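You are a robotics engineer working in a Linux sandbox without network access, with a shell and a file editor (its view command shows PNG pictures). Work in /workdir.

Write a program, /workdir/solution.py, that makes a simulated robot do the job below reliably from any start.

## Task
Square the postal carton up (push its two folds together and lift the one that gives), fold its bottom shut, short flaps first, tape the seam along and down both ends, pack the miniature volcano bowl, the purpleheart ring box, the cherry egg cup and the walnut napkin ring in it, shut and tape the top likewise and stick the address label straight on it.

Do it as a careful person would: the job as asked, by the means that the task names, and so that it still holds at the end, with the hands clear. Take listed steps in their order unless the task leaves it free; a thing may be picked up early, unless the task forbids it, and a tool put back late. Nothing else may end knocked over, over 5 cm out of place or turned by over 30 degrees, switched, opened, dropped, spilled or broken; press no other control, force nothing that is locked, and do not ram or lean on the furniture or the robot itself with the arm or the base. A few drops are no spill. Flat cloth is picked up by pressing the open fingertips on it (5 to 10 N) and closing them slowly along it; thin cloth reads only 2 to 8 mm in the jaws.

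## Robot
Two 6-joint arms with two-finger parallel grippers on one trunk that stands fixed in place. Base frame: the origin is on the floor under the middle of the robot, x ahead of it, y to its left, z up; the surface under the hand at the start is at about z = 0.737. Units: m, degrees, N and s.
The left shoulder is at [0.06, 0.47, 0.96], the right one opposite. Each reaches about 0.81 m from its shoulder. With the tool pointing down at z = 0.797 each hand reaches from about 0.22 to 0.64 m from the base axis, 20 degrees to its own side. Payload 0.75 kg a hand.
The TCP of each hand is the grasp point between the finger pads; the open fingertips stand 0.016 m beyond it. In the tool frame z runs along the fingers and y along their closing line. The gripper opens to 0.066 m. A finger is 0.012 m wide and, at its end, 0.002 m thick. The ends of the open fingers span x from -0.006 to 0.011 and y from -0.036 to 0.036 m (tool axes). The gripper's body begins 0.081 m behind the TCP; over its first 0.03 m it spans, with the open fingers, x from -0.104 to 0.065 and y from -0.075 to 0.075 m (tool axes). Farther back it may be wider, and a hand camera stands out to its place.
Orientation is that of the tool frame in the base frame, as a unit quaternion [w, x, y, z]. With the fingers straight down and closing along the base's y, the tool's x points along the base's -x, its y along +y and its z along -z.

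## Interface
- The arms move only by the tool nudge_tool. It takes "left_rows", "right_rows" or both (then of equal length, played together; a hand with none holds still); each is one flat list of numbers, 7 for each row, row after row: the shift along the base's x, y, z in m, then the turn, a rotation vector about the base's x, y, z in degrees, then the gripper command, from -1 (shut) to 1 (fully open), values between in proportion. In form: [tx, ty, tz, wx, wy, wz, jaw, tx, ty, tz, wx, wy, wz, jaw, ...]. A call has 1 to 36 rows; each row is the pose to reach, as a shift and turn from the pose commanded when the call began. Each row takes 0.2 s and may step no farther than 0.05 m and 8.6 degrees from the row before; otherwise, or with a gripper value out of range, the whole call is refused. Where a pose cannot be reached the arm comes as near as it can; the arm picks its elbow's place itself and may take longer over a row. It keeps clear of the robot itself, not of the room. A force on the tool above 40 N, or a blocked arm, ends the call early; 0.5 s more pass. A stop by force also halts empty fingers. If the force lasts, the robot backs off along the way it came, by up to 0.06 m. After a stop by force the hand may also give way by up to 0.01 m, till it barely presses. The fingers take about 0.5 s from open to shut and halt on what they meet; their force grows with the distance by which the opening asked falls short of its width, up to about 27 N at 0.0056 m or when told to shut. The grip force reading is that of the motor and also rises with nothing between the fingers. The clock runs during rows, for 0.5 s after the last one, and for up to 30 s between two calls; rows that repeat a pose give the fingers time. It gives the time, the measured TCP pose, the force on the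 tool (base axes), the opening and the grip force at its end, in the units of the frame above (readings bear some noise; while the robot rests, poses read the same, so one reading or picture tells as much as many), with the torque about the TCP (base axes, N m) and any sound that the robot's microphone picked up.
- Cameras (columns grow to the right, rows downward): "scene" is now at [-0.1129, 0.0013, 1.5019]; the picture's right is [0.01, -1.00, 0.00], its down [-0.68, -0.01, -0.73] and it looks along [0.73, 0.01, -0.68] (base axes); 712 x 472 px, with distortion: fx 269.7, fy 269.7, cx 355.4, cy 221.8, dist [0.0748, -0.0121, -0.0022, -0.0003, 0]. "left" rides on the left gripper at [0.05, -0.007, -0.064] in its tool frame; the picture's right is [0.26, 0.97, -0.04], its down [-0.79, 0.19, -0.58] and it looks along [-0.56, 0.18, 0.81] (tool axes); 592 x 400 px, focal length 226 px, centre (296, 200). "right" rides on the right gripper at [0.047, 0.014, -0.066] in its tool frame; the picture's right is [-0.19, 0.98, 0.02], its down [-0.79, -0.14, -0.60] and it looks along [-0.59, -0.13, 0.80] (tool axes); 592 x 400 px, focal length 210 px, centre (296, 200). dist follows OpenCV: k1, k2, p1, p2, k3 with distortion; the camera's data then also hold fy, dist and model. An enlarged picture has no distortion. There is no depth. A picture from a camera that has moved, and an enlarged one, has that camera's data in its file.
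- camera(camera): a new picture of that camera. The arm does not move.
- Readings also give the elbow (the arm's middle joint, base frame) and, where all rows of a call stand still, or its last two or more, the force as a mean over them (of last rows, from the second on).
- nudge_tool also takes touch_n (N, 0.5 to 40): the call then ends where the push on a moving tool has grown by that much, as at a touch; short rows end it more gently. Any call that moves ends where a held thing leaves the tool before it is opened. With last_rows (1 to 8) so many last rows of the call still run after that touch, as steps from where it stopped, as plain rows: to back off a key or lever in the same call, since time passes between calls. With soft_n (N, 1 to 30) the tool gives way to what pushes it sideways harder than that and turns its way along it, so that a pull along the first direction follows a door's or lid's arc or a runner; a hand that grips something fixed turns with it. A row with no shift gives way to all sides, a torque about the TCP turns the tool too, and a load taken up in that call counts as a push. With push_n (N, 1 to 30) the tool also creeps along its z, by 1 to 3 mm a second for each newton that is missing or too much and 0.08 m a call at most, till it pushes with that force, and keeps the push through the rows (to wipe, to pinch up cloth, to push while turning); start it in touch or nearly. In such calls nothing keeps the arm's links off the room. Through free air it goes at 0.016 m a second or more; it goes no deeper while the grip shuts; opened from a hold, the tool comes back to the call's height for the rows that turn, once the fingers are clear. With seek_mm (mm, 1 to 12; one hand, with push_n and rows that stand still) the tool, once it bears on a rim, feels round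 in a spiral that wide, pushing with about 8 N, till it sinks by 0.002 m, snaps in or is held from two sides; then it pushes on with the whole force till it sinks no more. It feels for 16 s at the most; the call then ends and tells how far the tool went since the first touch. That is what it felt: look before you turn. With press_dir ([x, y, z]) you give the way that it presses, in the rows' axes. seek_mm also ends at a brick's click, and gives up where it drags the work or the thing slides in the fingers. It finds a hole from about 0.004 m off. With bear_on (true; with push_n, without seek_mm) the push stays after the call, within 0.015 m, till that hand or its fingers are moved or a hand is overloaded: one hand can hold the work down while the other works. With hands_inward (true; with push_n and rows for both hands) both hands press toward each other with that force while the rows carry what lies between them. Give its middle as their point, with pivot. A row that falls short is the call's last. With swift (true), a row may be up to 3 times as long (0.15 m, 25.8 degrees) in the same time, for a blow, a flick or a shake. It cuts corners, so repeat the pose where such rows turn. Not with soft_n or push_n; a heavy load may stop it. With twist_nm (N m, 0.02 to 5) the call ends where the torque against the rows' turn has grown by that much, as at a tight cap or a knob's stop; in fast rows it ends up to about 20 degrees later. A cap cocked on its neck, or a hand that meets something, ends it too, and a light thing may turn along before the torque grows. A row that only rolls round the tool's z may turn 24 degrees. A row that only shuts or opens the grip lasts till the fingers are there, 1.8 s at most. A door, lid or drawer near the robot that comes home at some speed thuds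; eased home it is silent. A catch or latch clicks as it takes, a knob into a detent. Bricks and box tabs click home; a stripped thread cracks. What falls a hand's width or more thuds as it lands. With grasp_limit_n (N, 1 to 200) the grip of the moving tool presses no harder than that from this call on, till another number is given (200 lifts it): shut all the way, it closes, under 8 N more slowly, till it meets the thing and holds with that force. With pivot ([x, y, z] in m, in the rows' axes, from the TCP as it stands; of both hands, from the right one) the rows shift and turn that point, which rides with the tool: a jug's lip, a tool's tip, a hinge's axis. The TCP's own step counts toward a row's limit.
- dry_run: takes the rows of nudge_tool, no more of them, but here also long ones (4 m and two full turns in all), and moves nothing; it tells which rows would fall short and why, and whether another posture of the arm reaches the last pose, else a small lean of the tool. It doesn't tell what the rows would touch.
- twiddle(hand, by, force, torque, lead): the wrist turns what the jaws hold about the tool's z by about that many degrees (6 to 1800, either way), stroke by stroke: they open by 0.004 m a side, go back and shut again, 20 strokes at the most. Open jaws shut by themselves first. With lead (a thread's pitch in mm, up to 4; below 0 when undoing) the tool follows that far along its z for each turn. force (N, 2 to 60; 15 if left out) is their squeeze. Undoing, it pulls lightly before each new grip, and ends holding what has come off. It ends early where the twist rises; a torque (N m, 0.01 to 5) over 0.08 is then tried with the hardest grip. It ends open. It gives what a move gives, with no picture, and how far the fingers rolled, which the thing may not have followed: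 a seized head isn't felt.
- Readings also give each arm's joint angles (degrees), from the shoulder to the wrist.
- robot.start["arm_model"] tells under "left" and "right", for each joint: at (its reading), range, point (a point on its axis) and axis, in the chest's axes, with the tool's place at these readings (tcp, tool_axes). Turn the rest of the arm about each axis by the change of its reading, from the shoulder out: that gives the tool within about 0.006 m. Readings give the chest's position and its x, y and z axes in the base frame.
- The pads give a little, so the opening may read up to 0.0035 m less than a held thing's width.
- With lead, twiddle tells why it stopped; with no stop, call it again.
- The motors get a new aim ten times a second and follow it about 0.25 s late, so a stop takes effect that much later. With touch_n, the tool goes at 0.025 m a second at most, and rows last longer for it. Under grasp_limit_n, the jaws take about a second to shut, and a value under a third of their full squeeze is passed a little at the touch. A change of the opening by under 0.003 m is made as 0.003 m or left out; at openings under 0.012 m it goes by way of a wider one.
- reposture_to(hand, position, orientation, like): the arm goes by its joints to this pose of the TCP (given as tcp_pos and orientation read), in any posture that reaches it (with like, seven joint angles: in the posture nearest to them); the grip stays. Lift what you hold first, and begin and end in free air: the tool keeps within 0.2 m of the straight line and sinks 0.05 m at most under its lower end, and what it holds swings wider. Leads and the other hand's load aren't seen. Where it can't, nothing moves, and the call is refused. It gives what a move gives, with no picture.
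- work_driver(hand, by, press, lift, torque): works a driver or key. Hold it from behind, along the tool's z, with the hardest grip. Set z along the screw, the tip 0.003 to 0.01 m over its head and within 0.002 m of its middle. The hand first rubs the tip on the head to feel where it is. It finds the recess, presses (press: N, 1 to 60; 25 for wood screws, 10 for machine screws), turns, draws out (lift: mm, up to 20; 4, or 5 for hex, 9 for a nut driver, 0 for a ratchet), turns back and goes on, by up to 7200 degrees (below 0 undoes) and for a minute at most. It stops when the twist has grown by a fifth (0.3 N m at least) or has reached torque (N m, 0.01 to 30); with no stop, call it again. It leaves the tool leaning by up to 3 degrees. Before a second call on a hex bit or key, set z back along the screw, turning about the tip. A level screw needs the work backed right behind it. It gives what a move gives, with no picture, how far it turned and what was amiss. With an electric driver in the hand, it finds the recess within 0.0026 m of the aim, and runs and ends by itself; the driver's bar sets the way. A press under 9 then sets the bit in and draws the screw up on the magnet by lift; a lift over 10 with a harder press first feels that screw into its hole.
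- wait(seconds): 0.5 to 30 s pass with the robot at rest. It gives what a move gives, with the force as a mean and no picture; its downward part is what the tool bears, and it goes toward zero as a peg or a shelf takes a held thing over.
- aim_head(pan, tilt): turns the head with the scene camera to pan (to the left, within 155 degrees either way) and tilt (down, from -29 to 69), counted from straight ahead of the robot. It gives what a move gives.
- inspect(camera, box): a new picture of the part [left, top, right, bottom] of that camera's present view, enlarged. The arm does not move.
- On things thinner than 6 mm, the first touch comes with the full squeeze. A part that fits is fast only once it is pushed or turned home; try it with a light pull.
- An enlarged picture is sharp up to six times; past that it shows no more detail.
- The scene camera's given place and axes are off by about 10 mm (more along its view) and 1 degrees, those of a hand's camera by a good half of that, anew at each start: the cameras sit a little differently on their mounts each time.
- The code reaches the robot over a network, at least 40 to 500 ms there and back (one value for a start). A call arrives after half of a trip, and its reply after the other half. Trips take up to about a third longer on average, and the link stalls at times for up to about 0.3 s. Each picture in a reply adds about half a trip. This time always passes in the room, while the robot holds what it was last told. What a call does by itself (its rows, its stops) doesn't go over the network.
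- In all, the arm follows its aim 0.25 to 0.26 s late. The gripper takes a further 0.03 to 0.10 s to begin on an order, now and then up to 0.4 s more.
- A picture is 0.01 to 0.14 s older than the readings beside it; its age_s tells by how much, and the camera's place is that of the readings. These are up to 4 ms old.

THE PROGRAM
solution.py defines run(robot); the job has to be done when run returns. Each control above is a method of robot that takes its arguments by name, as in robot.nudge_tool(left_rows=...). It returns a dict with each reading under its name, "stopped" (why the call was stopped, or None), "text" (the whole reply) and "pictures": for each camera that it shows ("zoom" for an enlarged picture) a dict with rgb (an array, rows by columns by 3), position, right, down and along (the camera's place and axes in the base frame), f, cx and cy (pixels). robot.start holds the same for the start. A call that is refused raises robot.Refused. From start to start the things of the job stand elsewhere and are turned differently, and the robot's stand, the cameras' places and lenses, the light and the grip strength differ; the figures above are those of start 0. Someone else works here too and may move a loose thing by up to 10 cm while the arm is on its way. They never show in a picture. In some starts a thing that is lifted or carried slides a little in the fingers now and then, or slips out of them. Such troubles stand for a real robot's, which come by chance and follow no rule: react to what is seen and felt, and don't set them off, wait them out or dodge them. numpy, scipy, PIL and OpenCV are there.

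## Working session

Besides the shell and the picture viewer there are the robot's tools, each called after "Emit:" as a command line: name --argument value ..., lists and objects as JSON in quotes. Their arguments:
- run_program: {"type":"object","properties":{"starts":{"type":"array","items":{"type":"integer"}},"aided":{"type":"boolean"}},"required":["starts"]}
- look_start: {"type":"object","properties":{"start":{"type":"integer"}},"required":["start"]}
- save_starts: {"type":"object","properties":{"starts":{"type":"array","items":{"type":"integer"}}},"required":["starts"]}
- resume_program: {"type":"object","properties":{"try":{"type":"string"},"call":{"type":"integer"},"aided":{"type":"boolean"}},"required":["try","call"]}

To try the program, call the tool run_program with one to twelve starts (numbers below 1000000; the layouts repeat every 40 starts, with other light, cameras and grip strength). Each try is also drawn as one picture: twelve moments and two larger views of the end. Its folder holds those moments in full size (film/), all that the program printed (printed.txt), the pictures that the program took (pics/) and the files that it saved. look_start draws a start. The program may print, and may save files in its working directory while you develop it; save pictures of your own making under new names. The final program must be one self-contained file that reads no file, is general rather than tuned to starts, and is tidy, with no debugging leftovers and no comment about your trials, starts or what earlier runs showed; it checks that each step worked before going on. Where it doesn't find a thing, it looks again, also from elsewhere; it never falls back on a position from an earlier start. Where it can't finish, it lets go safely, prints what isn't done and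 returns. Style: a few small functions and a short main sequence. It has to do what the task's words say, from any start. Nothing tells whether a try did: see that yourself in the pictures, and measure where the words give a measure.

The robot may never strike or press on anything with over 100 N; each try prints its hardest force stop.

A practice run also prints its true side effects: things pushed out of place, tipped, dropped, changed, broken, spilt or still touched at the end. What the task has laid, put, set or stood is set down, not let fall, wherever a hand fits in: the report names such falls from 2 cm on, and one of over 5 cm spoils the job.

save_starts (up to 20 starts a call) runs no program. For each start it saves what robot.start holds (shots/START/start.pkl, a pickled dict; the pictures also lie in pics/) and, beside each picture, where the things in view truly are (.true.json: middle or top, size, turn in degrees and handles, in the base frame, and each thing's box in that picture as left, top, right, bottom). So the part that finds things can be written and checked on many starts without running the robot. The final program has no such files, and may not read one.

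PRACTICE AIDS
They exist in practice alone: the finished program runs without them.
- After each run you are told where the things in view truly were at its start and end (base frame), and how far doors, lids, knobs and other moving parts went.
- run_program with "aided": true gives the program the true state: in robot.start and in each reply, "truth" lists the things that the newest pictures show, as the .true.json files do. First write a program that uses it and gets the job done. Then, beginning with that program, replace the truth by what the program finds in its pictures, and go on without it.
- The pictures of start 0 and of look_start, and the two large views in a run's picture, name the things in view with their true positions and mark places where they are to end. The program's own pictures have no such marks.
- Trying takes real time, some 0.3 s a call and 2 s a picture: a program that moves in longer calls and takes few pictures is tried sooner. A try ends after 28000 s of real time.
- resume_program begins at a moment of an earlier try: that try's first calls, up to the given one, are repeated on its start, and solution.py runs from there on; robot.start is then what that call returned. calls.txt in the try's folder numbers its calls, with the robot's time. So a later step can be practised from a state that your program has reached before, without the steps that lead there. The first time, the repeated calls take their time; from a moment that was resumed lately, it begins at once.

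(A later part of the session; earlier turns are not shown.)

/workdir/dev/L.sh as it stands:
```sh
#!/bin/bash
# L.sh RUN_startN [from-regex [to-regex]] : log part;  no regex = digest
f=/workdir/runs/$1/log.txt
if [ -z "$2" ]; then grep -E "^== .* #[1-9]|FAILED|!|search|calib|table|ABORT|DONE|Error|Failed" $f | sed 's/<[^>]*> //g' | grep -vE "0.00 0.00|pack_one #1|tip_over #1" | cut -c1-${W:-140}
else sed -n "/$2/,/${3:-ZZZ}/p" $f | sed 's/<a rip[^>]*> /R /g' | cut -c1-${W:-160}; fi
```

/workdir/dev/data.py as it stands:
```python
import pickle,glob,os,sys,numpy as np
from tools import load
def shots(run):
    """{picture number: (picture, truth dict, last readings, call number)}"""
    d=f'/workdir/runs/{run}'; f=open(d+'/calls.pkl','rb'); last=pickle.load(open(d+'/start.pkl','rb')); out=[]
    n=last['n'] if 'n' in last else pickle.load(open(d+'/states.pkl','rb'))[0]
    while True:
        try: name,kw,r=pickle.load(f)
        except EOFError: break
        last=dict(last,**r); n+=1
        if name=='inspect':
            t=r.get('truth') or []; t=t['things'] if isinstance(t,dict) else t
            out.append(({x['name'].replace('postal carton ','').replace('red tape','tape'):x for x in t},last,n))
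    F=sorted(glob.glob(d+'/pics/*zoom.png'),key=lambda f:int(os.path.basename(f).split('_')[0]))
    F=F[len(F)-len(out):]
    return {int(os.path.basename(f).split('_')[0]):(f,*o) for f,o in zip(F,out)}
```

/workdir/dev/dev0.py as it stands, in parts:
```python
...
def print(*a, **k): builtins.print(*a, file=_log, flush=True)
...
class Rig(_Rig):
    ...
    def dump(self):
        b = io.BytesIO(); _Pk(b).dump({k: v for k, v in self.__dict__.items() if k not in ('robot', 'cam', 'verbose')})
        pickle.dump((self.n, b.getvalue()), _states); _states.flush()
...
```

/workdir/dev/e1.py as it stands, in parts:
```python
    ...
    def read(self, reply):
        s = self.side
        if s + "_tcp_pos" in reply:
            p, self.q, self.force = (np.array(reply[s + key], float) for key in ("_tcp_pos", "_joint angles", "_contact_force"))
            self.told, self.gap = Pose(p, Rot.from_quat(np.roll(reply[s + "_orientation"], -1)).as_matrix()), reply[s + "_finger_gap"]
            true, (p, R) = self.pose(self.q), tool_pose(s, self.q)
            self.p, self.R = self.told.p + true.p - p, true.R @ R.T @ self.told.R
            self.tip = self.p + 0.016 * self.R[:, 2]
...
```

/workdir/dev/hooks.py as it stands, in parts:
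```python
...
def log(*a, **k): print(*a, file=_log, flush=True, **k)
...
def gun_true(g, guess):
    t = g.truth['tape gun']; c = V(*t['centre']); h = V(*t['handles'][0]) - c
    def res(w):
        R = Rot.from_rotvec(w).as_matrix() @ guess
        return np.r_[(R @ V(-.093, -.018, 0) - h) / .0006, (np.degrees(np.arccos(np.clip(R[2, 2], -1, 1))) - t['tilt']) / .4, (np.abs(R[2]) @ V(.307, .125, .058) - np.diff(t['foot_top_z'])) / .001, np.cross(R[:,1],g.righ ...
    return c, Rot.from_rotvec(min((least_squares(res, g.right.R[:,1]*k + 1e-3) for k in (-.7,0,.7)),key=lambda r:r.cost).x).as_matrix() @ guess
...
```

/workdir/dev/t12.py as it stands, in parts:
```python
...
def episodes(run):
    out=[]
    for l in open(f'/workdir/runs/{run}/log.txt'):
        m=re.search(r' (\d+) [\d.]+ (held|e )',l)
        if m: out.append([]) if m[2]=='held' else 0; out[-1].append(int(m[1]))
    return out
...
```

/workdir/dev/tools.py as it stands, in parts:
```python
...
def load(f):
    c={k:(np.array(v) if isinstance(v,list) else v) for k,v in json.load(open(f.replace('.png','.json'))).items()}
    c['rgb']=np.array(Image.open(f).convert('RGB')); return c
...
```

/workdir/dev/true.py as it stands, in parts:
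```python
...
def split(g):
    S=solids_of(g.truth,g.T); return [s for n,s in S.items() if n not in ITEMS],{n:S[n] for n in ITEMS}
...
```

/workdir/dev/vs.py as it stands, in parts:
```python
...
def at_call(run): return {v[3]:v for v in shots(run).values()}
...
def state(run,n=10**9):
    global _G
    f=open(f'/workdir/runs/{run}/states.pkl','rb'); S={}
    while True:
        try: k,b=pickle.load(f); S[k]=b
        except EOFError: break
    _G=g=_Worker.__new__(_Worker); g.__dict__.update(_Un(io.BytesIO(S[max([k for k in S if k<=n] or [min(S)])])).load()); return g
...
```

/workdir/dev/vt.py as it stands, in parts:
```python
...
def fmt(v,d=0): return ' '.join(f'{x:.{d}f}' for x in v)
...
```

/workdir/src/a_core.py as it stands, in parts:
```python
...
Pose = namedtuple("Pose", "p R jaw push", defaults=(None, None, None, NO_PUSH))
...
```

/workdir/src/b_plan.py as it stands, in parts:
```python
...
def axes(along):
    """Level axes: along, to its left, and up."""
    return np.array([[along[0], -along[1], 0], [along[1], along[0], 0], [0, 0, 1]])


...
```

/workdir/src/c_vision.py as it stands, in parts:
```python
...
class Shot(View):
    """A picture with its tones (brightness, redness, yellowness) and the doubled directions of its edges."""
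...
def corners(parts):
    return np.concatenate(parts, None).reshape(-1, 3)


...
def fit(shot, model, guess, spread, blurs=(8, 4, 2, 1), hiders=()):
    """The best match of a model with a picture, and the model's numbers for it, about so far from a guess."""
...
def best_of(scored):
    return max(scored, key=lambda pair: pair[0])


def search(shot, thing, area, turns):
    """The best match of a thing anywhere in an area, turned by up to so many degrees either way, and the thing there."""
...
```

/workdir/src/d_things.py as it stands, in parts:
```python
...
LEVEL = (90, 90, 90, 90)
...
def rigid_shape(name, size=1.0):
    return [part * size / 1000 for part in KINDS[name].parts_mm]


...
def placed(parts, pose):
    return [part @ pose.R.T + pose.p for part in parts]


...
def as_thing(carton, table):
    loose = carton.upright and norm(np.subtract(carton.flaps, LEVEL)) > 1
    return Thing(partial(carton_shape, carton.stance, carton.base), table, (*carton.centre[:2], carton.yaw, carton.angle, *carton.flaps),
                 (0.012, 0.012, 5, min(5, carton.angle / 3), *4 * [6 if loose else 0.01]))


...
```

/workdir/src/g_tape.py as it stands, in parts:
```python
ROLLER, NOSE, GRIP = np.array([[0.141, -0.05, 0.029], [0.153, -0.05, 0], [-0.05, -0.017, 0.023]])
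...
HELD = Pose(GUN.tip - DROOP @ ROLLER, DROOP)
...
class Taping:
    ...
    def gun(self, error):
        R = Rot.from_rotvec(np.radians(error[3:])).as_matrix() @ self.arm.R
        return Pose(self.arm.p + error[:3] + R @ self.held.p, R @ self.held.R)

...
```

```bash
cd /workdir && dev/L.sh 083_start15 calib | head -120
```

```text
calib 53 0.50 1.5 | -8 2 6 12 -10 10 | -2 -2 0 3 13 3 -13 2 1 -2 | 1 -1 0 3 -5 5 -14 -0 -2 1
  search carton 0.00 0.00
  88 carton 0.53 456 -160 4 3 0 0 0 0 | e ? yaw 5 tilt 0 a -1 
  103 carton 0.54 455 -160 4 2 0 0 0 0 | e ? yaw 5 tilt 0 a -1 
  search tape gun 0.00 0.00
  105 tape gun 0.81 452 -384 -22 | e -4 -3 yaw -22
  search label feeder 0.00 0.00
  107 label feeder 0.88 494 71 -0 | e -6 -3 yaw -90
  search screw rack 0.00 0.00
  109 screw rack 0.50 421 254 -27 | e -5 -4 yaw -117
  search egg cup 0.00 0.00
  111 egg cup 0.78 308 1 11 | e -3 -3 yaw 22
  search napkin ring 0.00 0.00
  113 napkin ring 0.75 301 143 10 | e -7 -4 yaw 29
  search ring box 0.00 0.00
  115 ring box 0.76 369 149 6 | e -3 -3 yaw 170
  search volcano bowl 0.00 0.00
  117 volcano bowl 0.61 392 30 -12 | e -7 -4 yaw 169
table e 1.6
== 0 square_up #0 call 117 t 174 cpu 18
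  place 455 -160 4 -> 360 -120 -75 bench 400 -125 743
  shift egg cup left 308 1 743 -> 300 220 743 0 -162 -68 -65 -22 -22 ease 100 100 -1.00
  120 egg cup 0.69 307 1 13 | e -4 -3 yaw 22
  123 grip: 309 6 762 yaw 23 tilt 0 z -1 39 tip 306 2 10 | l -2 1 -2 F -2 0 2 g 38
  128 put: 303 225 765 yaw 23 tilt 1 z 2 43 tip 301 221 13 | l 1 1 1 F 2 -0 2 g 38
  132 egg cup 0.71 300 222 11 | e -4 -4 yaw 23
  shift napkin ring left 301 143 743 -> 300 80 743 0 -210 -208 -208 -207 -206 ease 76 100 -1.00
  135 napkin ring 0.72 301 143 14 | e -7 -4 yaw 29
  138 grip: 307 148 757 yaw 29 tilt 0 z -2 30 tip 300 144 8 | l -2 1 -2 F -1 1 2 g 48
  143 put: 309 85 759 yaw 30 tilt 2 z 0 33 tip 301 80 11 | l 1 0 0 F 0 -1 2 g 48
  147 napkin ring 0.77 303 81 13 | e -6 -4 yaw 30
  shift ring box left 369 149 743 -> 300 0 743 0 -264 -251 -229 -221 -216 ease 100 70 -1.00
  151 ring box 0.78 369 149 5 | e -3 -3 yaw 170
  154 grip: 371 150 762 yaw 169 tilt 0 z -2 39 tip 366 150 9 | l -3 2 -2 F -0 2 2 g 43
  159 put: 304 1 762 yaw 169 tilt 0 z -2 39 tip 299 1 14 | l -1 1 3 F -2 4 6 g 44
  164 ring box 0.82 301 -3 4 | e -3 -4 yaw 169
  shift volcano bowl left 392 30 743 -> 360 160 743 80 -57 -15 -15 -15 -13 ease 100 100 -1.00
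  167 volcano bowl 0.60 392 30 -12 | e -7 -4 yaw 169
  170 grip: 399 33 752 yaw 170 tilt 0 z -2 19 tip 392 32 4 | l -0 2 -2 F 1 -0 2 g 44
  175 put: 363 167 755 yaw -110 tilt 1 z 1 23 tip 360 161 7 | l -0 1 1 F 2 -1 1 g 44
  179 volcano bowl 0.54 357 163 68 | e -6 -5 yaw -110
  181 carton 0.42 455 -160 4 2 0 0 0 0 | e -6 -3 yaw 5 tilt 0 a 2 
  ! 183 left hand out of reach, approached as far as the arm can: row 20 (row 20: the arm would meet the robot's body; short by 0.004 m an
  186 FAILED a move was cut short @1013: 332 -126 744 yaw -11 tilt 0 a 2  | l 1 -1 2 F 0 -1 0 g 20 | r -1 -0 -0 F 3 4 1 g 20
  192 carton 0.45 402 -145 -11 2 0 0 0 0 | e ? yaw -11 tilt 0 a -1 
== 0 square_up #1 call 192 t 306 cpu 25
  place 402 -145 -11 -> 360 -120 -75 bench 400 -125 743
  shift napkin ring left 303 81 743 -> 380 60 743 0 -252 -251 -226 -209 -208 ease 100 100 -1.00
  196 napkin ring 0.64 303 81 12 | e -6 -4 yaw 30
  199 grip: 310 75 757 yaw 32 tilt 0 z -2 30 tip 306 73 25 | l 3 -8 14 F -1 2 19 g 49
  204 put: 384 60 757 yaw 32 tilt 0 z -2 30 tip 382 58 19 | l 2 -2 8 F -2 1 11 g 49
  209 napkin ring 0.77 377 56 11 | e -7 -4 yaw 32
  shift ring box left 301 -3 743 -> 300 100 743 0 -267 -232 -221 -216 -210 ease -11 100 -1.00
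  search ring box 0.06 0.82
  217 ring box 0.82 304 29 -4 | e -4 -4 yaw 157
  218 FAILED the ring box was moved @1010: 333 -129 743 yaw -10 tilt 0 a -1 
  224 carton 0.42 402 -145 -10 2 0 0 0 0 | e ? yaw -10 tilt 0 a -1 
== 0 square_up #2 call 224 t 356 cpu 30
  place 402 -145 -10 -> 360 -120 -75 bench 400 -125 743
  shift napkin ring left 377 56 743 -> 300 100 743 40 -258 -223 -219 -213 -209 ease 100 100 -1.00
  227 napkin ring 0.77 377 56 11 | e -7 -4 yaw 32
  230 grip: 384 61 757 yaw 32 tilt 0 z -2 30 tip 376 57 8 | l -1 1 -2 F -1 -0 1 g 48
  235 put: 306 107 759 yaw 73 tilt 1 z 0 32 tip 300 100 11 | l 0 0 0 F 1 -1 1 g 48
  239 napkin ring 0.75 299 103 49 | e -6 -4 yaw 73
  shift ring box left 304 29 743 -> 380 40 743 -40 -237 -229 -209 -208 -208 ease 100 100 -1.00
  242 ring box 0.67 304 29 -10 | e -4 -4 yaw 157
  245 grip: 305 34 762 yaw 157 tilt 0 z -1 39 tip 303 30 11 | l -2 1 -0 F -1 1 3 g 44
  250 put: 383 44 762 yaw 117 tilt 1 z -1 40 tip 380 41 12 | l 0 1 0 F 1 -2 2 g 44
  254 ring box 0.81 379 41 -50 | e -4 -3 yaw 117
  search carton 0.33 0.54
  259 carton 0.42 402 -145 -10 2 0 0 0 0 | e ? yaw -10 tilt 0 a -1 
  265 carton 0.46 361 -124 -63 2 0 -0 -0 0 | e -5 -3 yaw -63 tilt 0 a 2 
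  place 361 -124 -63 -> 360 -120 -75 bench 400 -125 743
  shift napkin ring left 299 103 743 -> 420 140 743 -80 -353 -329 -322 -261 -226 ease 96 100 -1.00
  268 napkin ring 0.73 303 113 53 | e -6 -4 yaw 78
  269 FAILED the napkin ring was moved @1010: 333 -54 743 yaw -63 tilt 0 a 2  | l 2 1 0 F -4 5 0 g 66
  275 carton 0.46 361 -124 -63 2 0 -0 -0 0 | e ? yaw -63 tilt 0 a -1 
== 0 square_up #3 call 275 t 450 cpu 42
  place 361 -124 -63 -> 360 -120 -75 bench 400 -125 743
  shift napkin ring left 303 113 743 -> 440 160 743 -60 -349 -325 -317 -260 -225 ease 97 45 -0.87
  search napkin ring 0.54 0.77
  281 napkin ring 0.76 303 113 46 | e -6 -4 yaw 78
  285 grip: 306 121 758 yaw 78 tilt 0 z -1 31 tip 301 116 8 | l -2 3 -2 F -0 4 0 g 49
  290 put: 447 164 759 yaw 18 tilt 1 z 0 32 tip 440 162 10 | l -0 2 -0 F -0 1 3 g 49
  294 napkin ring 0.71 439 158 -6 | e -7 -5 yaw 18
  shift ring box left 379 41 743 -> 300 100 743 0 -283 -265 -240 -220 -210 ease -15 100 -1.00
  search ring box 0.06 0.82
  300 ring box 0.65 429 72 -55 | e -4 -4 yaw 152
  301 FAILED the ring box was moved @1010: 333 -54 743 yaw -63 tilt 0 a -1 
  307 carton 0.47 361 -124 -63 2 0 0 -0 0 | e ? yaw -63 tilt 0 a -1 
== 0 square_up #4 call 307 t 496 cpu 47
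  place 361 -124 -63 -> 360 -140 -75 bench 400 -125 743
  shift ring box left 429 72 743 -> 300 100 743 0 -284 -267 -243 -223 -213 ease -1 87 -0.87
  310 ring box 0.52 429 72 -63 | e -4 -4 yaw 152
  313 grip: 434 74 762 yaw 152 tilt 0 z -2 39 tip 429 72 12 | l -1 -0 0 F -2 3 3 g 44
  318 put: 305 105 762 yaw 152 tilt 0 z -2 39 tip 299 103 12 | l -1 3 0 F -0 3 5 g 44
  322 ring box 0.81 301 101 -58 | e -4 -4 yaw 152
  324 carton 0.34 361 -124 -63 2 -0 0 -0 0 | e -5 -3 yaw -63 tilt 0 a 2 
  329 carton 0.52 366 -146 -73 2 -0 0 0 -0 | e -5 -3 yaw -73 tilt 0 a 2 
  place 366 -146 -73 -> 360 -140 -75 bench 400 -125 743
  shift ring box left 301 101 743 -> 380 100 743 -20 -351 -349 -339 -251 -235 ease 100 75 -1.00
  332 ring box 0.80 301 101 -60 | e -4 -4 yaw 152
  335 grip: 304 102 762 yaw 153 tilt 0 z -2 39 tip 301 101 11 | l -0 -0 -1 F -0 -0 5 g 44
  340 put: 383 101 763 yaw 132 tilt 0 z -1 40 tip 380 100 12 | l -0 0 -0 F 1 -2 3 g 44
  344 ring box 0.80 378 97 -79 | e -4 -4 yaw 132
  346 carton 0.41 366 -146 -73 2 -0 -0 0 -0 | e -5 -3 yaw -73 tilt 0 a 2 
  351 carton 0.50 360 -137 -73 2 0 -0 -0 -0 | e -5 -3 yaw -73 tilt 0 a 2 
  place 360 -137 -73 -> 360 -137 -73 bench 400 -125 743
  shift egg cup left 300 222 743 -> 300 100 743 0 -261 -243 -219 -214 -212 ease 78 100 -1.00
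  354 egg cup 0.59 300 222 14 | e -4 -4 yaw 23
  357 grip: 301 222 762 yaw 24 tilt 0 z -1 39 tip 298 222 9 | l -2 0 -4 F 2 -0 4 g 37
  362 put: 303 100 765 yaw 24 tilt 1 z 1 42 tip 300 99 12 | l -0 -1 -1 F 1 -1 2 g 37
  366 egg cup 0.75 298 96 10 | e -3 -4 yaw 28
  shift napkin ring left 439 158 743 -> 300 220 743 20 -256 -256 -230 -217 -215 ease 40 76 -0.97
  369 napkin ring 0.69 439 158 -4 | e -7 -5 yaw 18
  372 grip: 445 158 757 yaw 19 tilt 0 z -2 30 tip 438 159 9 | l -1 0 -2 F 0 -1 4 g 48
  377 put: 310 221 758 yaw 40 tilt 1 z -1 31 tip 301 219 10 | l 1 -1 -1 F 1 -1 3 g 48
  381 napkin ring 0.72 303 216 14 | e -7 -4 yaw 40
  shift ring box left 378 97 743 -> 440 160 743 20 -353 -343 -339 -321 -219 ease 76 24 -0.97
  384 ring box 0.65 378 97 -78 | e -4 -4 yaw 132
```

```bash
cd /workdir && cat dev/vs.py dev/sh.py dev/ov.py dev/tp.py dev/t12.py dev/sub.py dev/M.sh; ls runs/083_start15 runs/083_start15/film
```

```text
import os,glob,sys
sys.path.insert(0,'/workdir/dev'); os.makedirs('/tmp/vs',exist_ok=True); os.chdir('/tmp/vs')
exec(''.join(open(f).read() for f in sorted(glob.glob('/workdir/src/?_*.py'))+['/workdir/dev/hooks.py']))
from data import shots as _shots
from tools import load,save
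def shots(run): return {k:(F,{_name(t['name']):t for t in tr.values()},r,n) for k,(F,tr,r,n) in _shots(run).items()}
def at_call(run): return {v[3]:v for v in shots(run).values()}
src=open('/workdir/dev/vt.py').read(); exec(src[src.index('def fmt'):src.index('N={')])
def arm_of(side,r): return Arm(side,types.SimpleNamespace(robot=types.SimpleNamespace(start=r)))
def state(run,n=10**9):
    global _G
    f=open(f'/workdir/runs/{run}/states.pkl','rb'); S={}
    while True:
        try: k,b=pickle.load(f); S[k]=b
        except EOFError: break
    _G=g=_Worker.__new__(_Worker); g.__dict__.update(_Un(io.BytesIO(S[max([k for k in S if k<=n] or [min(S)])])).load()); return g
def calls(run):
    f=open(f'/workdir/runs/{run}/calls.pkl','rb'); n=pickle.load(open(f'/workdir/runs/{run}/start.pkl','rb'))['n']; C={}
    while True:
        try: n+=1; C[n]=pickle.load(f)
        except EOFError: return C
# sh.py RUN:CALL ... -> pics/m.png
from vs import *
A=[a.split(':') for a in sys.argv[1:]]; S={r:at_call(r) for r,_ in A}
ims=[cv2.putText(np.ascontiguousarray(cv2.resize(load(S[r][int(n)][0])['rgb'],(600,400),interpolation=cv2.INTER_AREA)),f'{r[9:]}:{n}',(2,16),0,.6,(255,255,0),2) for r,ns in A for n in ns.split(',')]
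tile(ims,2 if len(ims) in(1,2,4) else 3)
# ov.py RUN:CALL ... : overlay of the carton as believed at the next saved state
from vs import *
ims=[]
for a in sys.argv[1:]:
    r,ns=a.split(':'); S=at_call(r)
    for n in map(int,ns.split(',')):
        k=min(int(x) for x in re.findall(r'#\d call (\d+)',open(f'/workdir/runs/{r}/log.txt').read()) if int(x)>=n)
        g=state(r,k); sh=Shot(load(S[n][0]),g.head.error); im=np.ascontiguousarray(sh.rgb.copy()); P=g.things['carton'].parts
        a_,b,t=outline(P,sh,5,()); px=sh.pixel(corners(P))
        for p in px[a_]+t*(px[b]-px[a_]): cv2.circle(im,(round(p.real),round(p.imag)),1,(0,255,255),-1)
        ims.append(cv2.putText(np.ascontiguousarray(im[:,106:606]),f'{r[9:]}:{n}',(2,16),0,.6,(255,255,0),2))
tile(ims,3)
# tp.py RUN a b : true roller place, steer/camber, forces
from vs import *
r,a,b=sys.argv[1],int(sys.argv[2]),int(sys.argv[3]); S=at_call(r); g=state(r,a)
for l in open(f'/workdir/runs/{r}/log.txt'):
    m=re.search(r'^(.*?) +(\d+) ([\d.]+) e (.*?) (box .*? )?(TRUE .*? )?miss (.*) lag (.*) fix (.*)',l)
    if m and a<=int(m[2])<=b:
        F,g.truth,x,n=S[int(m[2])]; g.right.read(x); g.left.read(x); c,G=gun_true(g,g.right.R@HELD.R); ax=G[:,2]@axes(-heading(SEAM))
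        print(n,'S'*('snap' in m[1])+'r'*('rip' in m[1]),(m[6] or '')[5:],'| steer',fmt(np.degrees(ax[[0,2]])),'| fix',m[9],'| F',fmt(g.right.force@axes(-heading(SEAM))),'L',fmt(g.left.force@axes(-heading(SEAM))),f'g{g.right.gap*1000:.0f}',m[5] if m[5] and max(abs(int(v)) for v in m[5].split()[1:])>8 else '')
from vs import *
import multiprocessing as mp
def episodes(run):
    out=[]
    for l in open(f'/workdir/runs/{run}/log.txt'):
        m=re.search(r' (\d+) [\d.]+ (held|e )',l)
        if m: out.append([]) if m[2]=='held' else 0; out[-1].append(int(m[1]))
    return out
def job(a):
    run,ep,var=a; S=at_call(run); g=state(run,ep[0]); g.carton=g.carton._replace(flaps=4*[90]); res=[]; t=Taping.__new__(Taping); t.arm,t.held,t.g=g.right,HELD,g; err=np.zeros(6)
    for i,n in enumerate(ep):
        F,g.truth,r,_=S[n]; g.right.read(r); shot=Shot(load(F),g.head.error); box=as_thing(g.carton,g.table); H=[corners(box.parts)]
        if i==0:
            m,e=fit(shot,t.model,err,(*3*[var[0]],8,8,8),(16,8,4,2,1)); gun=t.gun(e); t.held=Pose((gun.p-t.arm.p)@t.arm.R,t.arm.R.T@gun.R); e0=np.r_[e[:3]@t.arm.R*1000,e[3:]@t.arm.R]
        else:
            m,err=best_of(fit(shot,t.model,gs,(*3*[var[1]],*3*[var[2]]),hiders=H) for gs in (err*np.r_[3*[var[3]],1,1,1],np.zeros(6))); gun=t.gun(err)
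        if 'tape gun' in g.truth:
            c,G=gun_true(g,g.right.R@HELD.R); true=c+G@(ROLLER-.029*Z); P=(c+G@(GRIP-.029*Z)-t.arm.p)@t.arm.R
            res.append(np.r_[(gun.p+gun.R@ROLLER-true)@axes(-g.carton.seam)*1000,m*100,P*1000,rotvec(t.arm.R.T@G@HELD.R.T),(true-t.arm.p)@t.arm.R*1000])
    return np.array(res),e0
if __name__=='__main__':
  E=[(r,e) for r in sys.argv[2:] for e in episodes(r)]
  for var in eval(sys.argv[1]):
    print(var)
    for (r,e),(R,e0) in zip(E,mp.Pool(2).map(job,[(r,e,var) for r,e in E])):
        print(' ',r[4:],'e0',fmt(e0,0),'| mean',fmt(R.mean(0)[:4],0),'range',fmt(np.ptp(R[:,:3],axis=0),0),'| true grip/rot/roller',fmt(R.mean(0)[4:],0),'range',fmt(np.ptp(R[:,4:],axis=0),0))
import glob
def sub(a,b):
    hits=[f for f in glob.glob('/workdir/src/?_*.py')+['/workdir/dev/hooks.py','/workdir/dev/mock2.py'] if a in open(f).read()]
    assert len(hits)==1 and open(hits[0]).read().count(a)==1,(hits,a[:80])
    s=open(hits[0]).read(); open(hits[0],'w').write(s.replace(a,b))
def put(head,text):
    """replace the top-level or method definition that starts with head"""
    import re
    hits=[f for f in glob.glob('/workdir/src/?_*.py') if '\n'+head in open(f).read()]; assert len(hits)==1,(hits,head)
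    s=open(hits[0]).read(); i=s.index('\n'+head)+1; ind=len(head)-len(head.lstrip())
    m=re.search(r'\n+(?= {0,%d}[^ \n])'%ind,s[i:]); j=i+m.start() if m else len(s.rstrip('\n'))
    open(hits[0],'w').write(s[:i]+text.strip('\n')+s[j:] if text else s[:i].rstrip('\n')+s[j:])
#!/bin/bash
cd /workdir; echo ${@:-0 1 2 3 4 5 6 7 8 9 10 11 14 15 17 18 19 23 25 26 28} | tr ' ' '\n' | OMP_NUM_THREADS=1 xargs -P2 -I{} sh -c "python3 dev/mock2.py {} 2>&1 | grep -E '!!|ABORT|rror|FAIL|line ' | sed 's/^/{}/'"
runs/083_start15:
calls.pkl
calls.txt
film
film.png
log.txt
pics
printed.txt
solution.py
start.pkl
states.pkl

runs/083_start15/film:
00_0s.png
01_24s.png
02_66s.png
03_96s.png
04_122s.png
05_177s.png
06_223s.png
07_308s.png
08_384s.png
09_480s.png
10_663s.png
11_707s.png
```

View /workdir/runs/083_start15/film.png

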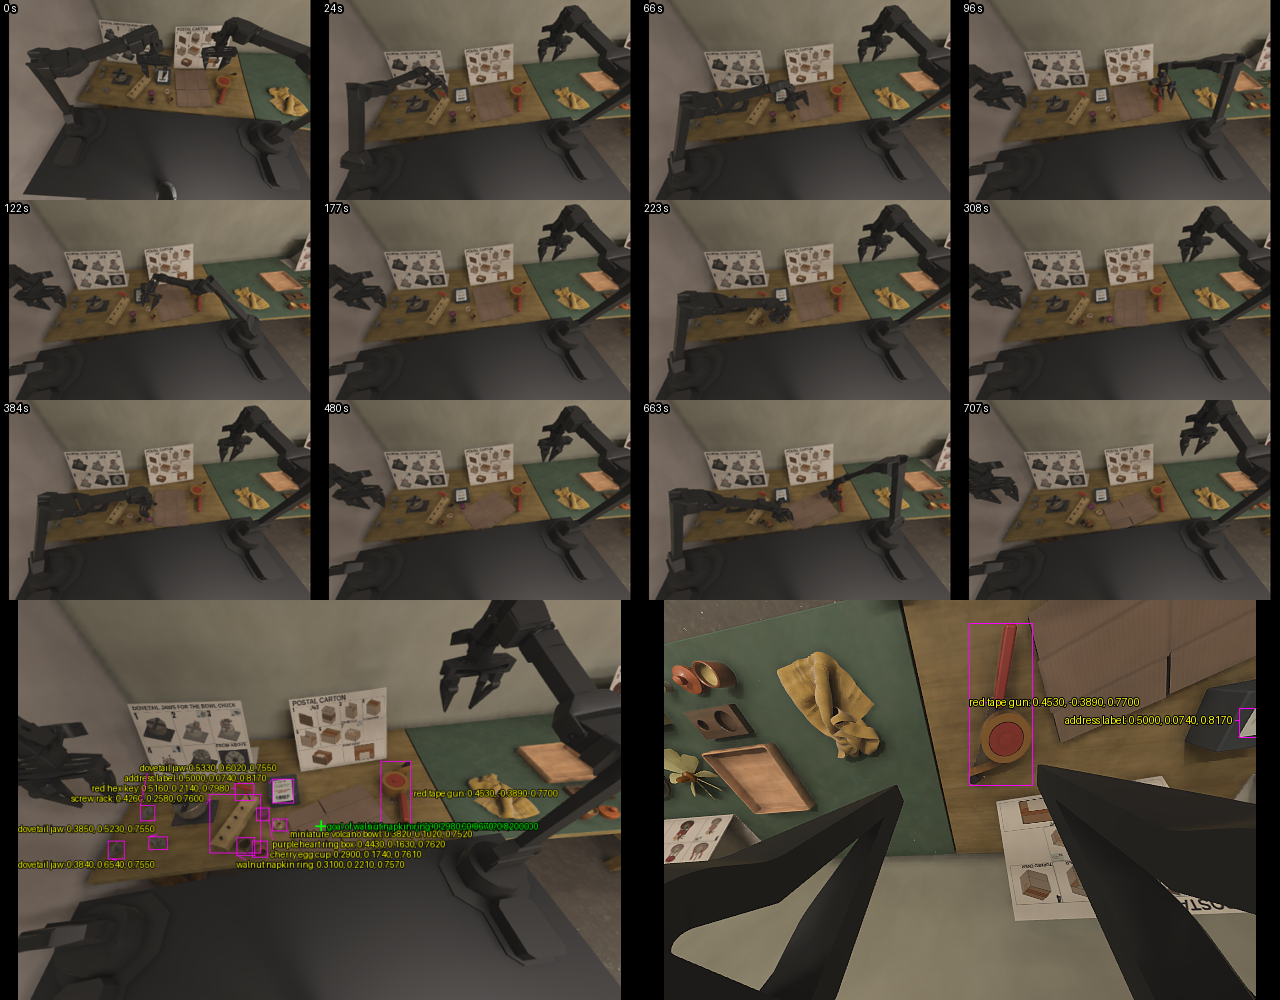

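```bash
cd /workdir && dev/L.sh 083_start15 "384 ring" | head -60; cat dev/layouts.py | head -30; cat dev/mock2.py
```

```text
  384 ring box 0.65 378 97 -78 | e -4 -4 yaw 132
  387 grip: 381 100 762 yaw 132 tilt 0 z -2 39 tip 379 99 10 | l 0 2 -2 F -1 1 4 g 44
  392 put: 443 163 763 yaw 153 tilt 1 z -1 40 tip 440 162 11 | l 0 2 -1 F 2 -0 2 g 44
  396 ring box 0.80 439 159 -60 | e -4 -4 yaw 153
  shift volcano bowl left 357 163 743 -> 380 100 743 -20 -337 -321 -277 -252 -222 ease 87 38 -0.97
  399 volcano bowl 0.54 356 163 72 | e -7 -5 yaw -110
  402 grip: 358 168 752 yaw -108 tilt 0 z -2 19 tip 356 167 2 | l -1 4 -4 F -0 1 2 g 44
  407 put: 381 102 753 yaw -129 tilt 0 z 0 21 tip 379 101 4 | l -1 1 -2 F 0 1 2 g 44
  411 volcano bowl 0.56 376 98 49 | e -6 -4 yaw -129
  413 carton 0.46 360 -137 -73 2 0 0 -0 -0 | e -5 -3 yaw -73 tilt 0 a 2 
  ! 427 stopped in row 4 (left hand): the force on the tool passed its limit at 43 N (the readings are from after the stop)
  430 FAILED a move was cut short @1015: 340 -54 743 yaw -73 tilt 0 a 2  | l -0 -0 0 F 0 0 2 g 66 | r -0 -0 -0 F -3 -1 1 g 43
  436 carton 0.47 357 -129 -73 2 0 -0 -0 -0 | e -5 -3 yaw -73 tilt 0 a 2 
== 0 square_up #5 call 436 t 684 cpu 63
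  place 357 -129 -73 -> 357 -129 -73 bench 400 -125 743
  shift egg cup left 298 96 743 -> 300 100 743 0 -258 -251 -251 -232 -200 ease 100 100 -1.00
  search egg cup 0.03 0.78
  442 egg cup 0.39 264 162 14 | e -26 -12 yaw 106 TILT 86
  443 FAILED the egg cup was moved @1010: 340 -54 743 yaw -73 tilt 0 a 2 
  449 carton 0.49 357 -129 -73 2 0 -0 -0 -0 | e -5 -3 yaw -73 tilt 0 a 2 
ABORT Traceback (most recent call last):
  File "solution.py", line 1624, in run
    for g.k in range(g.k, min(STOP, len(JOB))): until(g, *JOB[g.k][1:])
                                                ~~~~~^^^^^^^^^^^^^^^^^^
  File "solution.py", line 1493, in until
    raise Failed(reason)
<run_path>.Failed: the egg cup was moved

import pickle,json,glob,os,numpy as np,cv2
def things(s):
    T={}
    for f in glob.glob(f'/workdir/shots/{s}/pics/*.true.json'):
        for t in json.load(open(f))['things']: T[t['name']]=t
    f=f'/workdir/runs/007_start{s}/data.pkl'
    if os.path.exists(f):
        for t in pickle.load(open(f,'rb'))['truth'].values(): T[t['name']]=t
    return T
if __name__=='__main__':
  W=np.full((5*190,4*370,3),255,np.uint8); names=set()
  for s in range(20):
    T=things(s); im=W[s//4*190:s//4*190+190,s%4*370:s%4*370+370]; names|=set(T)
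    px=lambda p:(int((.55-p[1])*300),int((.8-p[0])*300))
    for x in np.arange(.2,.8,.1): cv2.line(im,px((x,.55)),px((x,-.65)),(225,)*3)
    for y in np.arange(-.6,.55,.1): cv2.line(im,px((.2,y)),px((.78,y)),(150,)*3 if abs(y)<.01 else (225,)*3)
    def box(c,sz,yaw,col):
        u=np.array([np.cos(np.radians(yaw)),np.sin(np.radians(yaw))]); v=np.array([-u[1],u[0]])
        cv2.polylines(im,[np.array([px(np.array(c[:2])+a*u*sz[0]/2+b*v*sz[1]/2) for a,b in((1,1),(1,-1),(-1,-1),(-1,1))])],True,col)
    for n,t in T.items():
        if n=='postal carton':
            y=np.radians(t['yaw']); box(np.array(t['centre'][:2])+.075*np.array([np.cos(y),np.sin(y)]),(.36,.251),t['yaw'],(160,100,0))
        elif 'postal' in n or 'size' not in t: continue
        elif any(k in n for k in('bowl','ring','cup')): cv2.circle(im,px(t['centre']),7,(0,160,0),-1)
        else: box(t['centre'],t['size'],t.get('yaw',0),(255,0,0) if 'gun' in n else (0,0,255) if 'label' in n else (0,0,0))
    cv2.putText(im,str(s),(3,14),0,.5,(0,0,0))
  cv2.imwrite('/workdir/pics/m.png',W[...,::-1]); print([n for n in names if 'postal' not in n])
import sys,os,pickle,json,glob,numpy as np
sys.path.insert(0,'/workdir/dev'); from layouts import things
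s=sys.argv[1]; os.makedirs(f'/tmp/m{s}',exist_ok=True); os.chdir(f'/tmp/m{s}')
exec(compile(''.join(open(f).read() for f in sorted(glob.glob('/workdir/src/?_*.py'))+['/workdir/dev/hooks.py']),'/workdir/solution.py','exec'))
T={_name(k):v for k,v in things(s).items()}
for f in glob.glob(f'/workdir/runs/*_start{s}/truth.pkl'):
    for t in pickle.load(open(f,'rb')).values(): T.setdefault(_name(t['name']),t)
miss=[k for k in('postal carton','tape gun','label','screw rack',*ITEMS) if k not in T]
if miss: print(s,'missing',miss); sys.exit()
class Refused(Exception): pass
class Mock:
    Refused=Refused
    def __init__(m):
        m.start=pickle.load(open(f'/workdir/shots/{s}/start.pkl','rb')); m.r=dict(m.start,text='',stopped=None); m.r['pictures']=dict(m.r['pictures'],zoom=dict(m.r['pictures']['scene'],rgb=np.zeros((20,30,3),np.uint8)))
    def nudge_tool(m,**k):
        L=sys._getframe(3).f_locals; g=_G; W=[f.name for f in traceback.extract_stack()]
        f=sys._getframe(); skip=[]
        while f: skip+=[f.f_locals['name']] if f.f_code.co_name in('pick','put') else []; f=f.f_back
        if 'swing' not in W: skip+=['carton']+['tape gun']*('tape' in W)+['label feeder']*('take_label' in W)
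        for a,P in L['rows'].items():
            q=a.q; worst=(9,''); S={n:[t.solid] if n in (*ITEMS,'carton') else [bounds([p],t.place[2]) for p in t.parts] for n,t in g.things.items() if n not in skip}; S['back']=[TABLE_BACK]
            for x,_ in P[:L['count']]:
                q2=a.angles(x)
                if q2 is not None and abs(q2-q).max()>45: log('  !! jump',a.side,fmt(q),'->',fmt(q2),where())
                q=q if q2 is None else q2
                worst=min(worst,(clearance(x,[])-1e-6,'platform'),*((clearance(x,v),n) for n,v in S.items()))
            if worst[0]<.004: log('  !! near',a.side,worst[1],round(worst[0]*1000),where())
            m.r.update({a.side+'_tcp_pos':x.p,a.side+'_orientation':np.roll(Rot.from_matrix(x.R).as_quat(),1),a.side+'_joint angles':q,a.side+'_finger_gap':max(.04,(x.jaw+1)*.033),a.side+'_contact_force':V(0,0,20*(balls(x)[0][:,2].min()<g.table+.002))})
        return dict(m.r)
    def __getattr__(m,n): return lambda **k: dict(m.r)
def see(g,name,guesses=None):
    g.table=T['postal carton']['foot_top_z'][0]; G=guesses or [g.things[name]]
    t=G[-2] if len(G)==5 else G[-1] if len(G)==3 else G[0]
    if name not in g.things:
        r=T[{'carton':'postal carton','label feeder':'label'}.get(name,name)]; c=V(*r['centre']); yaw=r.get('yaw',0)+90*(name=='label feeder')
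        if name=='carton': c=c+.075*heading(yaw)
        if name=='screw rack': yaw+=90
        t=t._replace(place=(*c[:2],yaw,*t.place[3:]),table=g.table)
    g.things[name]=t; return t
Worker.see=see; Worker.look_closely=lambda g,name,G:(1,G[0]); NOTES=False
calibrate=lambda g:0
fit=lambda shot,model,guess,*a,**k:(1,np.array(guess,float)); covered=lambda *a:True; seen=lambda *a:0
if len(sys.argv)>2: STOP=int(sys.argv[2])
run(Mock()); os.system(f"echo '#' {s}; grep -E '!!|FAILED|Error|ABORT|line |  (shift|place|in|label yaw|stand) ' log.txt | cut -c1-150 | uniq | head -40")
```

```bash
cd /workdir/dev && export OMP_NUM_THREADS=1 && grep -h "^== .* tape" ../runs/083_start{1,2,14,23}/log.txt; python3 tp.py 083_start1 0 2000 | cut -c1-120
```

```text
== 4 tape #0 call 232 t 427 cpu 42
== 13 tape #0 call 512 t 942 cpu 95
== 4 tape #0 call 264 t 536 cpu 48
== 4 tape #1 call 356 t 700 cpu 65
== 4 tape #2 call 436 t 846 cpu 79
== 4 tape #0 call 224 t 471 cpu 42
== 13 tape #0 call 514 t 1075 cpu 93
== 4 tape #0 call 201 t 364 cpu 33
== 13 tape #0 call 483 t 874 cpu 86
250  -139 -4 -59  | steer -6 -0 | fix 4 1 5 | F -11 -8 -1 L -2 5 15 g22 
252 r -119 -5 -53  | steer -2 -1 | fix 8 4 4 | F -12 -6 -2 L -2 4 16 g22 
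254 r -119 -5 -38  | steer -3 -1 | fix 12 5 4 | F -7 -1 -7 L -1 3 15 g22 
256  -119 -2 -24  | steer -2 -1 | fix 16 5 3 | F -7 -1 -8 L -1 4 16 g22 
258 r -120 0 -6  | steer -3 -1 | fix 18 3 1 | F -1 3 -8 L -2 4 16 g23 
261  -88 -5 22  | steer -6 -1 | fix 4 5 1 | F -9 -8 1 L -2 4 16 g22 
263  -102 -1 23  | steer -5 -1 | fix 7 3 2 | F 8 8 -10 L -1 4 16 g22 
265 r -101 -1 12  | steer -5 -0 | fix 7 1 2 | F -3 -2 9 L -1 0 16 g22 
267 r -64 -5 13  | steer -4 0 | fix -1 3 2 | F -8 -5 7 L -1 1 16 g22 
269 r -48 -4 13  | steer -5 -0 | fix -4 5 3 | F -7 -5 7 L -1 1 17 g22 
271 r -29 -2 13  | steer -5 -0 | fix -4 6 2 | F -5 -5 7 L -1 1 17 g22 
273 r -6 0 13  | steer -5 0 | fix -8 6 3 | F -5 -5 6 L -1 -0 17 g22 
276  -4 1 13  | steer -5 0 | fix -15 5 3 | F -5 -4 6 L -5 0 18 g22 
278 r 15 -2 13  | steer -4 -0 | fix -15 5 3 | F -5 -3 6 L -3 2 18 g22 
280 r 41 -1 13  | steer -5 -0 | fix -15 5 3 | F -4 -4 5 L -3 2 18 g22 
282 r 70 -1 13  | steer -4 -0 | fix -16 5 3 | F -2 -2 5 L -4 3 17 g22 
284 r 93 -0 13  | steer -4 0 | fix -17 5 3 | F -3 -3 6 L -3 2 17 g22 
288  119 -1 5  | steer -11 -1 | fix -3 4 -10 | F 2 -2 1 L -1 -0 16 g22 
290  127 2 -13  | steer -10 -0 | fix -1 2 -8 | F -2 1 -3 L 0 0 18 g22 
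292 r 123 -7 -11  | steer -11 1 | fix -2 5 -7 | F 9 -4 -5 L -0 -1 17 g22 
295 r 123 2 -21  | steer -11 1 | fix -7 4 -2 | F 8 -3 -6 L -0 -1 18 g23 
297  123 2 -34  | steer -11 0 | fix -7 2 0 | F 8 1 -1 L 0 -0 17 g23 
299 r 123 -1 -49  | steer -11 0 | fix -8 3 5 | F 8 1 -1 L -0 0 18 g23 
301  124 1 -61  | steer -11 0 | fix -7 2 6 | F 8 1 -1 L -0 0 17 g23 
530  -136 -13 -57  | steer -1 -1 | fix 1 5 2 | F -9 -7 -3 L 1 2 18 g22 
532  -137 -9 -54  | steer -1 -1 | fix 3 8 1 | F -7 -8 -4 L 1 1 16 g22 
534 r -120 -11 -57  | steer 3 -2 | fix 16 11 3 | F -10 -6 -3 L 1 3 18 g22 
536 Sr -121 -6 -38  | steer 3 -2 | fix 18 11 2 | F -11 -7 -4 L 0 1 18 g22 
538  -121 -2 -26  | steer 4 -2 | fix 21 9 3 | F -7 -1 -8 L 1 2 18 g22 
540 r -120 -5 -8  | steer 3 -2 | fix 23 8 3 | F -3 4 -8 L 2 1 17 g22 
543  -92 -3 23  | steer -0 -1 | fix 15 8 2 | F -7 -7 -1 L 0 2 16 g22 
545  -103 -4 23  | steer -1 -1 | fix 15 9 1 | F 5 7 -8 L 2 1 17 g22 
547 r -108 -0 11  | steer 0 -1 | fix 23 7 2 | F 0 3 4 L 1 -1 17 g22 
549  -91 -1 12  | steer 4 -2 | fix 39 4 3 | F -9 -3 5 L 0 -0 16 g22 
551 r -17 -6 12  | steer 2 -0 | fix 15 6 4 | F -7 -4 5 L 0 1 17 g22 
553  -16 -5 12  | steer 3 0 | fix 3 7 4 | F -2 -3 2 L 0 -0 17 g22 
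555 r -8 -3 12  | steer 3 0 | fix 2 7 4 | F -5 -5 4 L 2 -0 17 g22 
558  -8 -3 12  | steer 3 0 | fix -1 6 4 | F -5 -5 4 L -0 -0 18 g22 
560 r 21 1 13  | steer 2 1 | fix -3 5 4 | F -4 -5 4 L -1 0 18 g22 
562 r 44 -4 13  | steer 2 -0 | fix -2 6 3 | F -4 -5 4 L -0 1 16 g22 
564 r 72 -1 13  | steer 2 -0 | fix -2 6 3 | F -4 -5 5 L -0 -0 18 g22 
566 r 100 0 13  | steer 3 -0 | fix -2 5 3 | F -3 -5 5 L 1 0 17 g22 
570  124 4 7  | steer -4 -1 | fix 9 1 -14 | F 0 -0 -1 L -2 2 18 g22 
572  133 -0 -11  | steer -5 -0 | fix 9 1 -14 | F -3 5 -3 L -2 1 17 g22 
574 r 121 -5 -6  | steer -5 2 | fix 2 3 -14 | F 10 -4 -6 L -2 0 17 g22 
577  122 2 -19  | steer -6 2 | fix -3 3 -8 | F 10 -4 -6 L -2 0 17 g22 
579 r 122 -1 -34  | steer -6 1 | fix -4 4 -5 | F 7 0 -1 L -1 -0 17 g22 
581 r 122 -0 -46  | steer -6 1 | fix -4 4 -1 | F 7 1 -2 L -2 1 17 g22 
583 Sr 122 1 -58  | steer -6 1 | fix -5 4 0 | F 8 -0 -2 L -1 0 18 g22 
```

```bash
cd /workdir/dev && cat > t13.py <<'EOF'
# t13.py "[variants]" RUNS : gun tracker with spreads in gun frame (shift, handle-axis, droop, in-plane), first-sight spreads
from vs import *
import multiprocessing as mp
from t12 import episodes
def gun_of(arm,held,e):
    G=arm.R@held.R; R=Rot.from_rotvec(G@np.radians(e[3:])).as_matrix()
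    return Pose(arm.p+e[:3]+R@arm.R@held.p,R@G)
def job(a):
    run,ep,VAR=a; S=at_call(run); g=state(run,ep[0]); out=[]; shots_={n:Shot(load(S[n][0]),g.head.error) for n in ep}; TR={}
    for n in ep:
        F,g.truth,r,_=S[n]; g.right.read(r)
        Fl=[v['centre'] for k,v in g.truth.items() if k.endswith('flap') and k.split()[0] in('front','back') and v['centre'][2]>g.carton.lid[2]-.02]
        if len(Fl)==2 and n!=ep[0]: g.carton=g.carton._replace(centre=np.r_[np.mean(Fl,0)[:2],g.carton.centre[2]])
        true=None
        if 'tape gun' in g.truth: c,G=gun_true(g,g.right.R@HELD.R); true=c+G@(ROLLER-.029*Z)
        TR[n]=true,g.carton._replace(flaps=LEVEL)
    for var in VAR:
        held,err,res,arm=HELD,np.zeros(6),[],g.right
        for i,n in enumerate(ep):
            arm.read(S[n][2]); shot=shots_[n]; true,box=TR[n]; H=[corners(as_thing(box,g.table).parts)]; model=lambda *e: placed(rigid_shape('tape gun'),gun_of(arm,held,np.array(e)))
            if i==0:
                m,e=fit(shot,model,err,(*3*[.003],*var[4:7]),(16,8,4,2,1)); gun=gun_of(arm,held,e); held=Pose((gun.p-arm.p)@arm.R,arm.R.T@gun.R)
            else:
                m,err=best_of(fit(shot,model,gs,(*3*[var[0]],*var[1:4]),hiders=H) for gs in ([err*np.r_[var[7],var[7],var[7],var[7],1,var[7]],np.zeros(6)][:var[8]])); gun=gun_of(arm,held,err)
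            if true is not None:
                B=axes(-box.seam); P=(true-box.lid)@B; res.append(np.r_[0 if i==0 else 1 if P[0]<-.112 and P[2]<0 else 3 if P[0]>.112 else 2,(gun.p+gun.R@ROLLER-true)@B*1000,m])
        out.append(np.array(res))
    return out
if __name__=='__main__':
    E=[(r,e) for r in sys.argv[2:] for e in episodes(r)]; VAR=eval(sys.argv[1]); R=mp.Pool(2).map(job,[(r,e,VAR) for r,e in E]); pickle.dump((E,VAR,R),open('/tmp/t13.pkl','wb'))
    for k,var in enumerate(VAR):
        A=np.vstack([r[k] for r in R]); print(var)
        for ph in range(4): a=A[A[:,0]==ph][:,1:4]; print('  ',ph,len(a),'mean',fmt(a.mean(0),1),'sd',fmt(a.std(0),1),'max',fmt(np.abs(a).max(0),0))
EOF
grep -n "def fmt" -A3 vt.py; export OMP_NUM_THREADS=1; time python3 t13.py "[(.003,4,4,4,8,8,8,1,2),(.002,2,4,1.5,4,8,4,0,1)]" 083_start1 083_start5 083_start14 083_start23 083_start2
```

```text
9:def fmt(v,d=0): return ' '.join(f'{x:.{d}f}' for x in v)
10-def draw(shot,parts,k=2,hiders=(),im=None,sp=4):
11-    if im is None: im=cv2.resize(shot.rgb,None,fx=k,fy=k,interpolation=cv2.INTER_CUBIC)
12-    a,b,t=outline(parts,shot,sp,hiders); P=shot.pixel(np.concatenate(parts,None).reshape(-1,3))
(0.003, 4, 4, 4, 8, 8, 8, 1, 2)
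   0 13 mean 3.8 3.7 5.3 sd 3.6 3.0 2.4 max 7 8 9
   1 87 mean -6.0 3.5 2.4 sd 10.4 3.2 4.5 max 43 10 17
   2 153 mean -1.6 3.1 1.1 sd 3.0 2.9 3.1 max 10 9 8
   3 79 mean 3.1 -0.7 3.3 sd 3.9 4.6 4.0 max 14 19 16
(0.002, 2, 4, 1.5, 4, 8, 4, 0, 1)
   0 13 mean 4.1 3.6 5.5 sd 3.7 3.0 2.4 max 8 8 10
   1 87 mean 1.9 4.0 2.2 sd 9.3 3.2 4.2 max 29 9 10
   2 153 mean -1.0 3.2 1.0 sd 3.4 3.1 3.3 max 21 9 10
   3 79 mean -4.4 5.2 11.1 sd 7.3 11.4 15.7 max 25 50 77
real	1m1.756s
user	1m56.870s
sys	0m1.376s
```

```bash
cd /workdir/dev && python3 - <<'EOF'
s=open('t13.py').read()
s=s.replace("TR={}\n","""TR={}
    L=open(f'/workdir/runs/{run}/log.txt').read(); gauge=np.r_[np.median(np.array(re.findall(r'carton .* \\| e (-?\\d+) (-?\\d+)',L),float),0),float(re.search(r'table e (.*)',L)[1])]/1000
""").replace("np.r_[np.mean(Fl,0)[:2],","np.r_[np.mean(Fl,0)[:2]+gauge[:2],").replace("true=c+G@(ROLLER-.029*Z)","true=c+G@(ROLLER-.029*Z)+gauge")
open('t13.py','w').write(s)
EOF
export OMP_NUM_THREADS=1; python3 t13.py "[(.003,4,4,4,8,8,8,1,2),(.002,3,4,1.5,8,8,8,1,2),(.002,2,4,.7,8,8,8,0,2)]" 083_start1 083_start5 083_start14 083_start23 083_start2; python3 sh.py 083_start1:512,530,534,547,574 083_start5:622
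```

```text
(0.003, 4, 4, 4, 8, 8, 8, 1, 2)
   0 13 mean 2.8 3.1 2.6 sd 2.5 1.8 2.6 max 5 5 7
   1 88 mean -7.4 2.6 -0.3 sd 10.9 1.9 3.6 max 44 6 15
   2 152 mean -2.6 2.6 -1.5 sd 2.2 1.7 2.0 max 9 7 11
   3 79 mean 2.3 -1.5 1.0 sd 3.7 5.0 2.9 max 13 24 14
(0.002, 3, 4, 1.5, 8, 8, 8, 1, 2)
   0 13 mean 2.8 3.1 2.6 sd 2.5 1.8 2.6 max 5 5 7
   1 88 mean -3.2 3.0 -1.6 sd 7.0 1.9 2.1 max 27 7 6
   2 152 mean -2.7 2.5 -1.9 sd 2.7 1.8 1.5 max 19 7 5
   3 79 mean -0.4 -1.8 1.7 sd 4.1 4.9 5.8 max 20 18 22
(0.002, 2, 4, 0.7, 8, 8, 8, 0, 2)
   0 13 mean 2.8 3.1 2.6 sd 2.5 1.8 2.6 max 5 5 7
   1 88 mean 9.5 3.9 -0.1 sd 11.7 2.2 2.6 max 27 9 6
   2 152 mean -0.4 2.8 -1.0 sd 3.4 2.0 1.9 max 19 8 5
   3 79 mean -10.6 -0.4 12.6 sd 12.4 16.4 13.8 max 58 79 51
```

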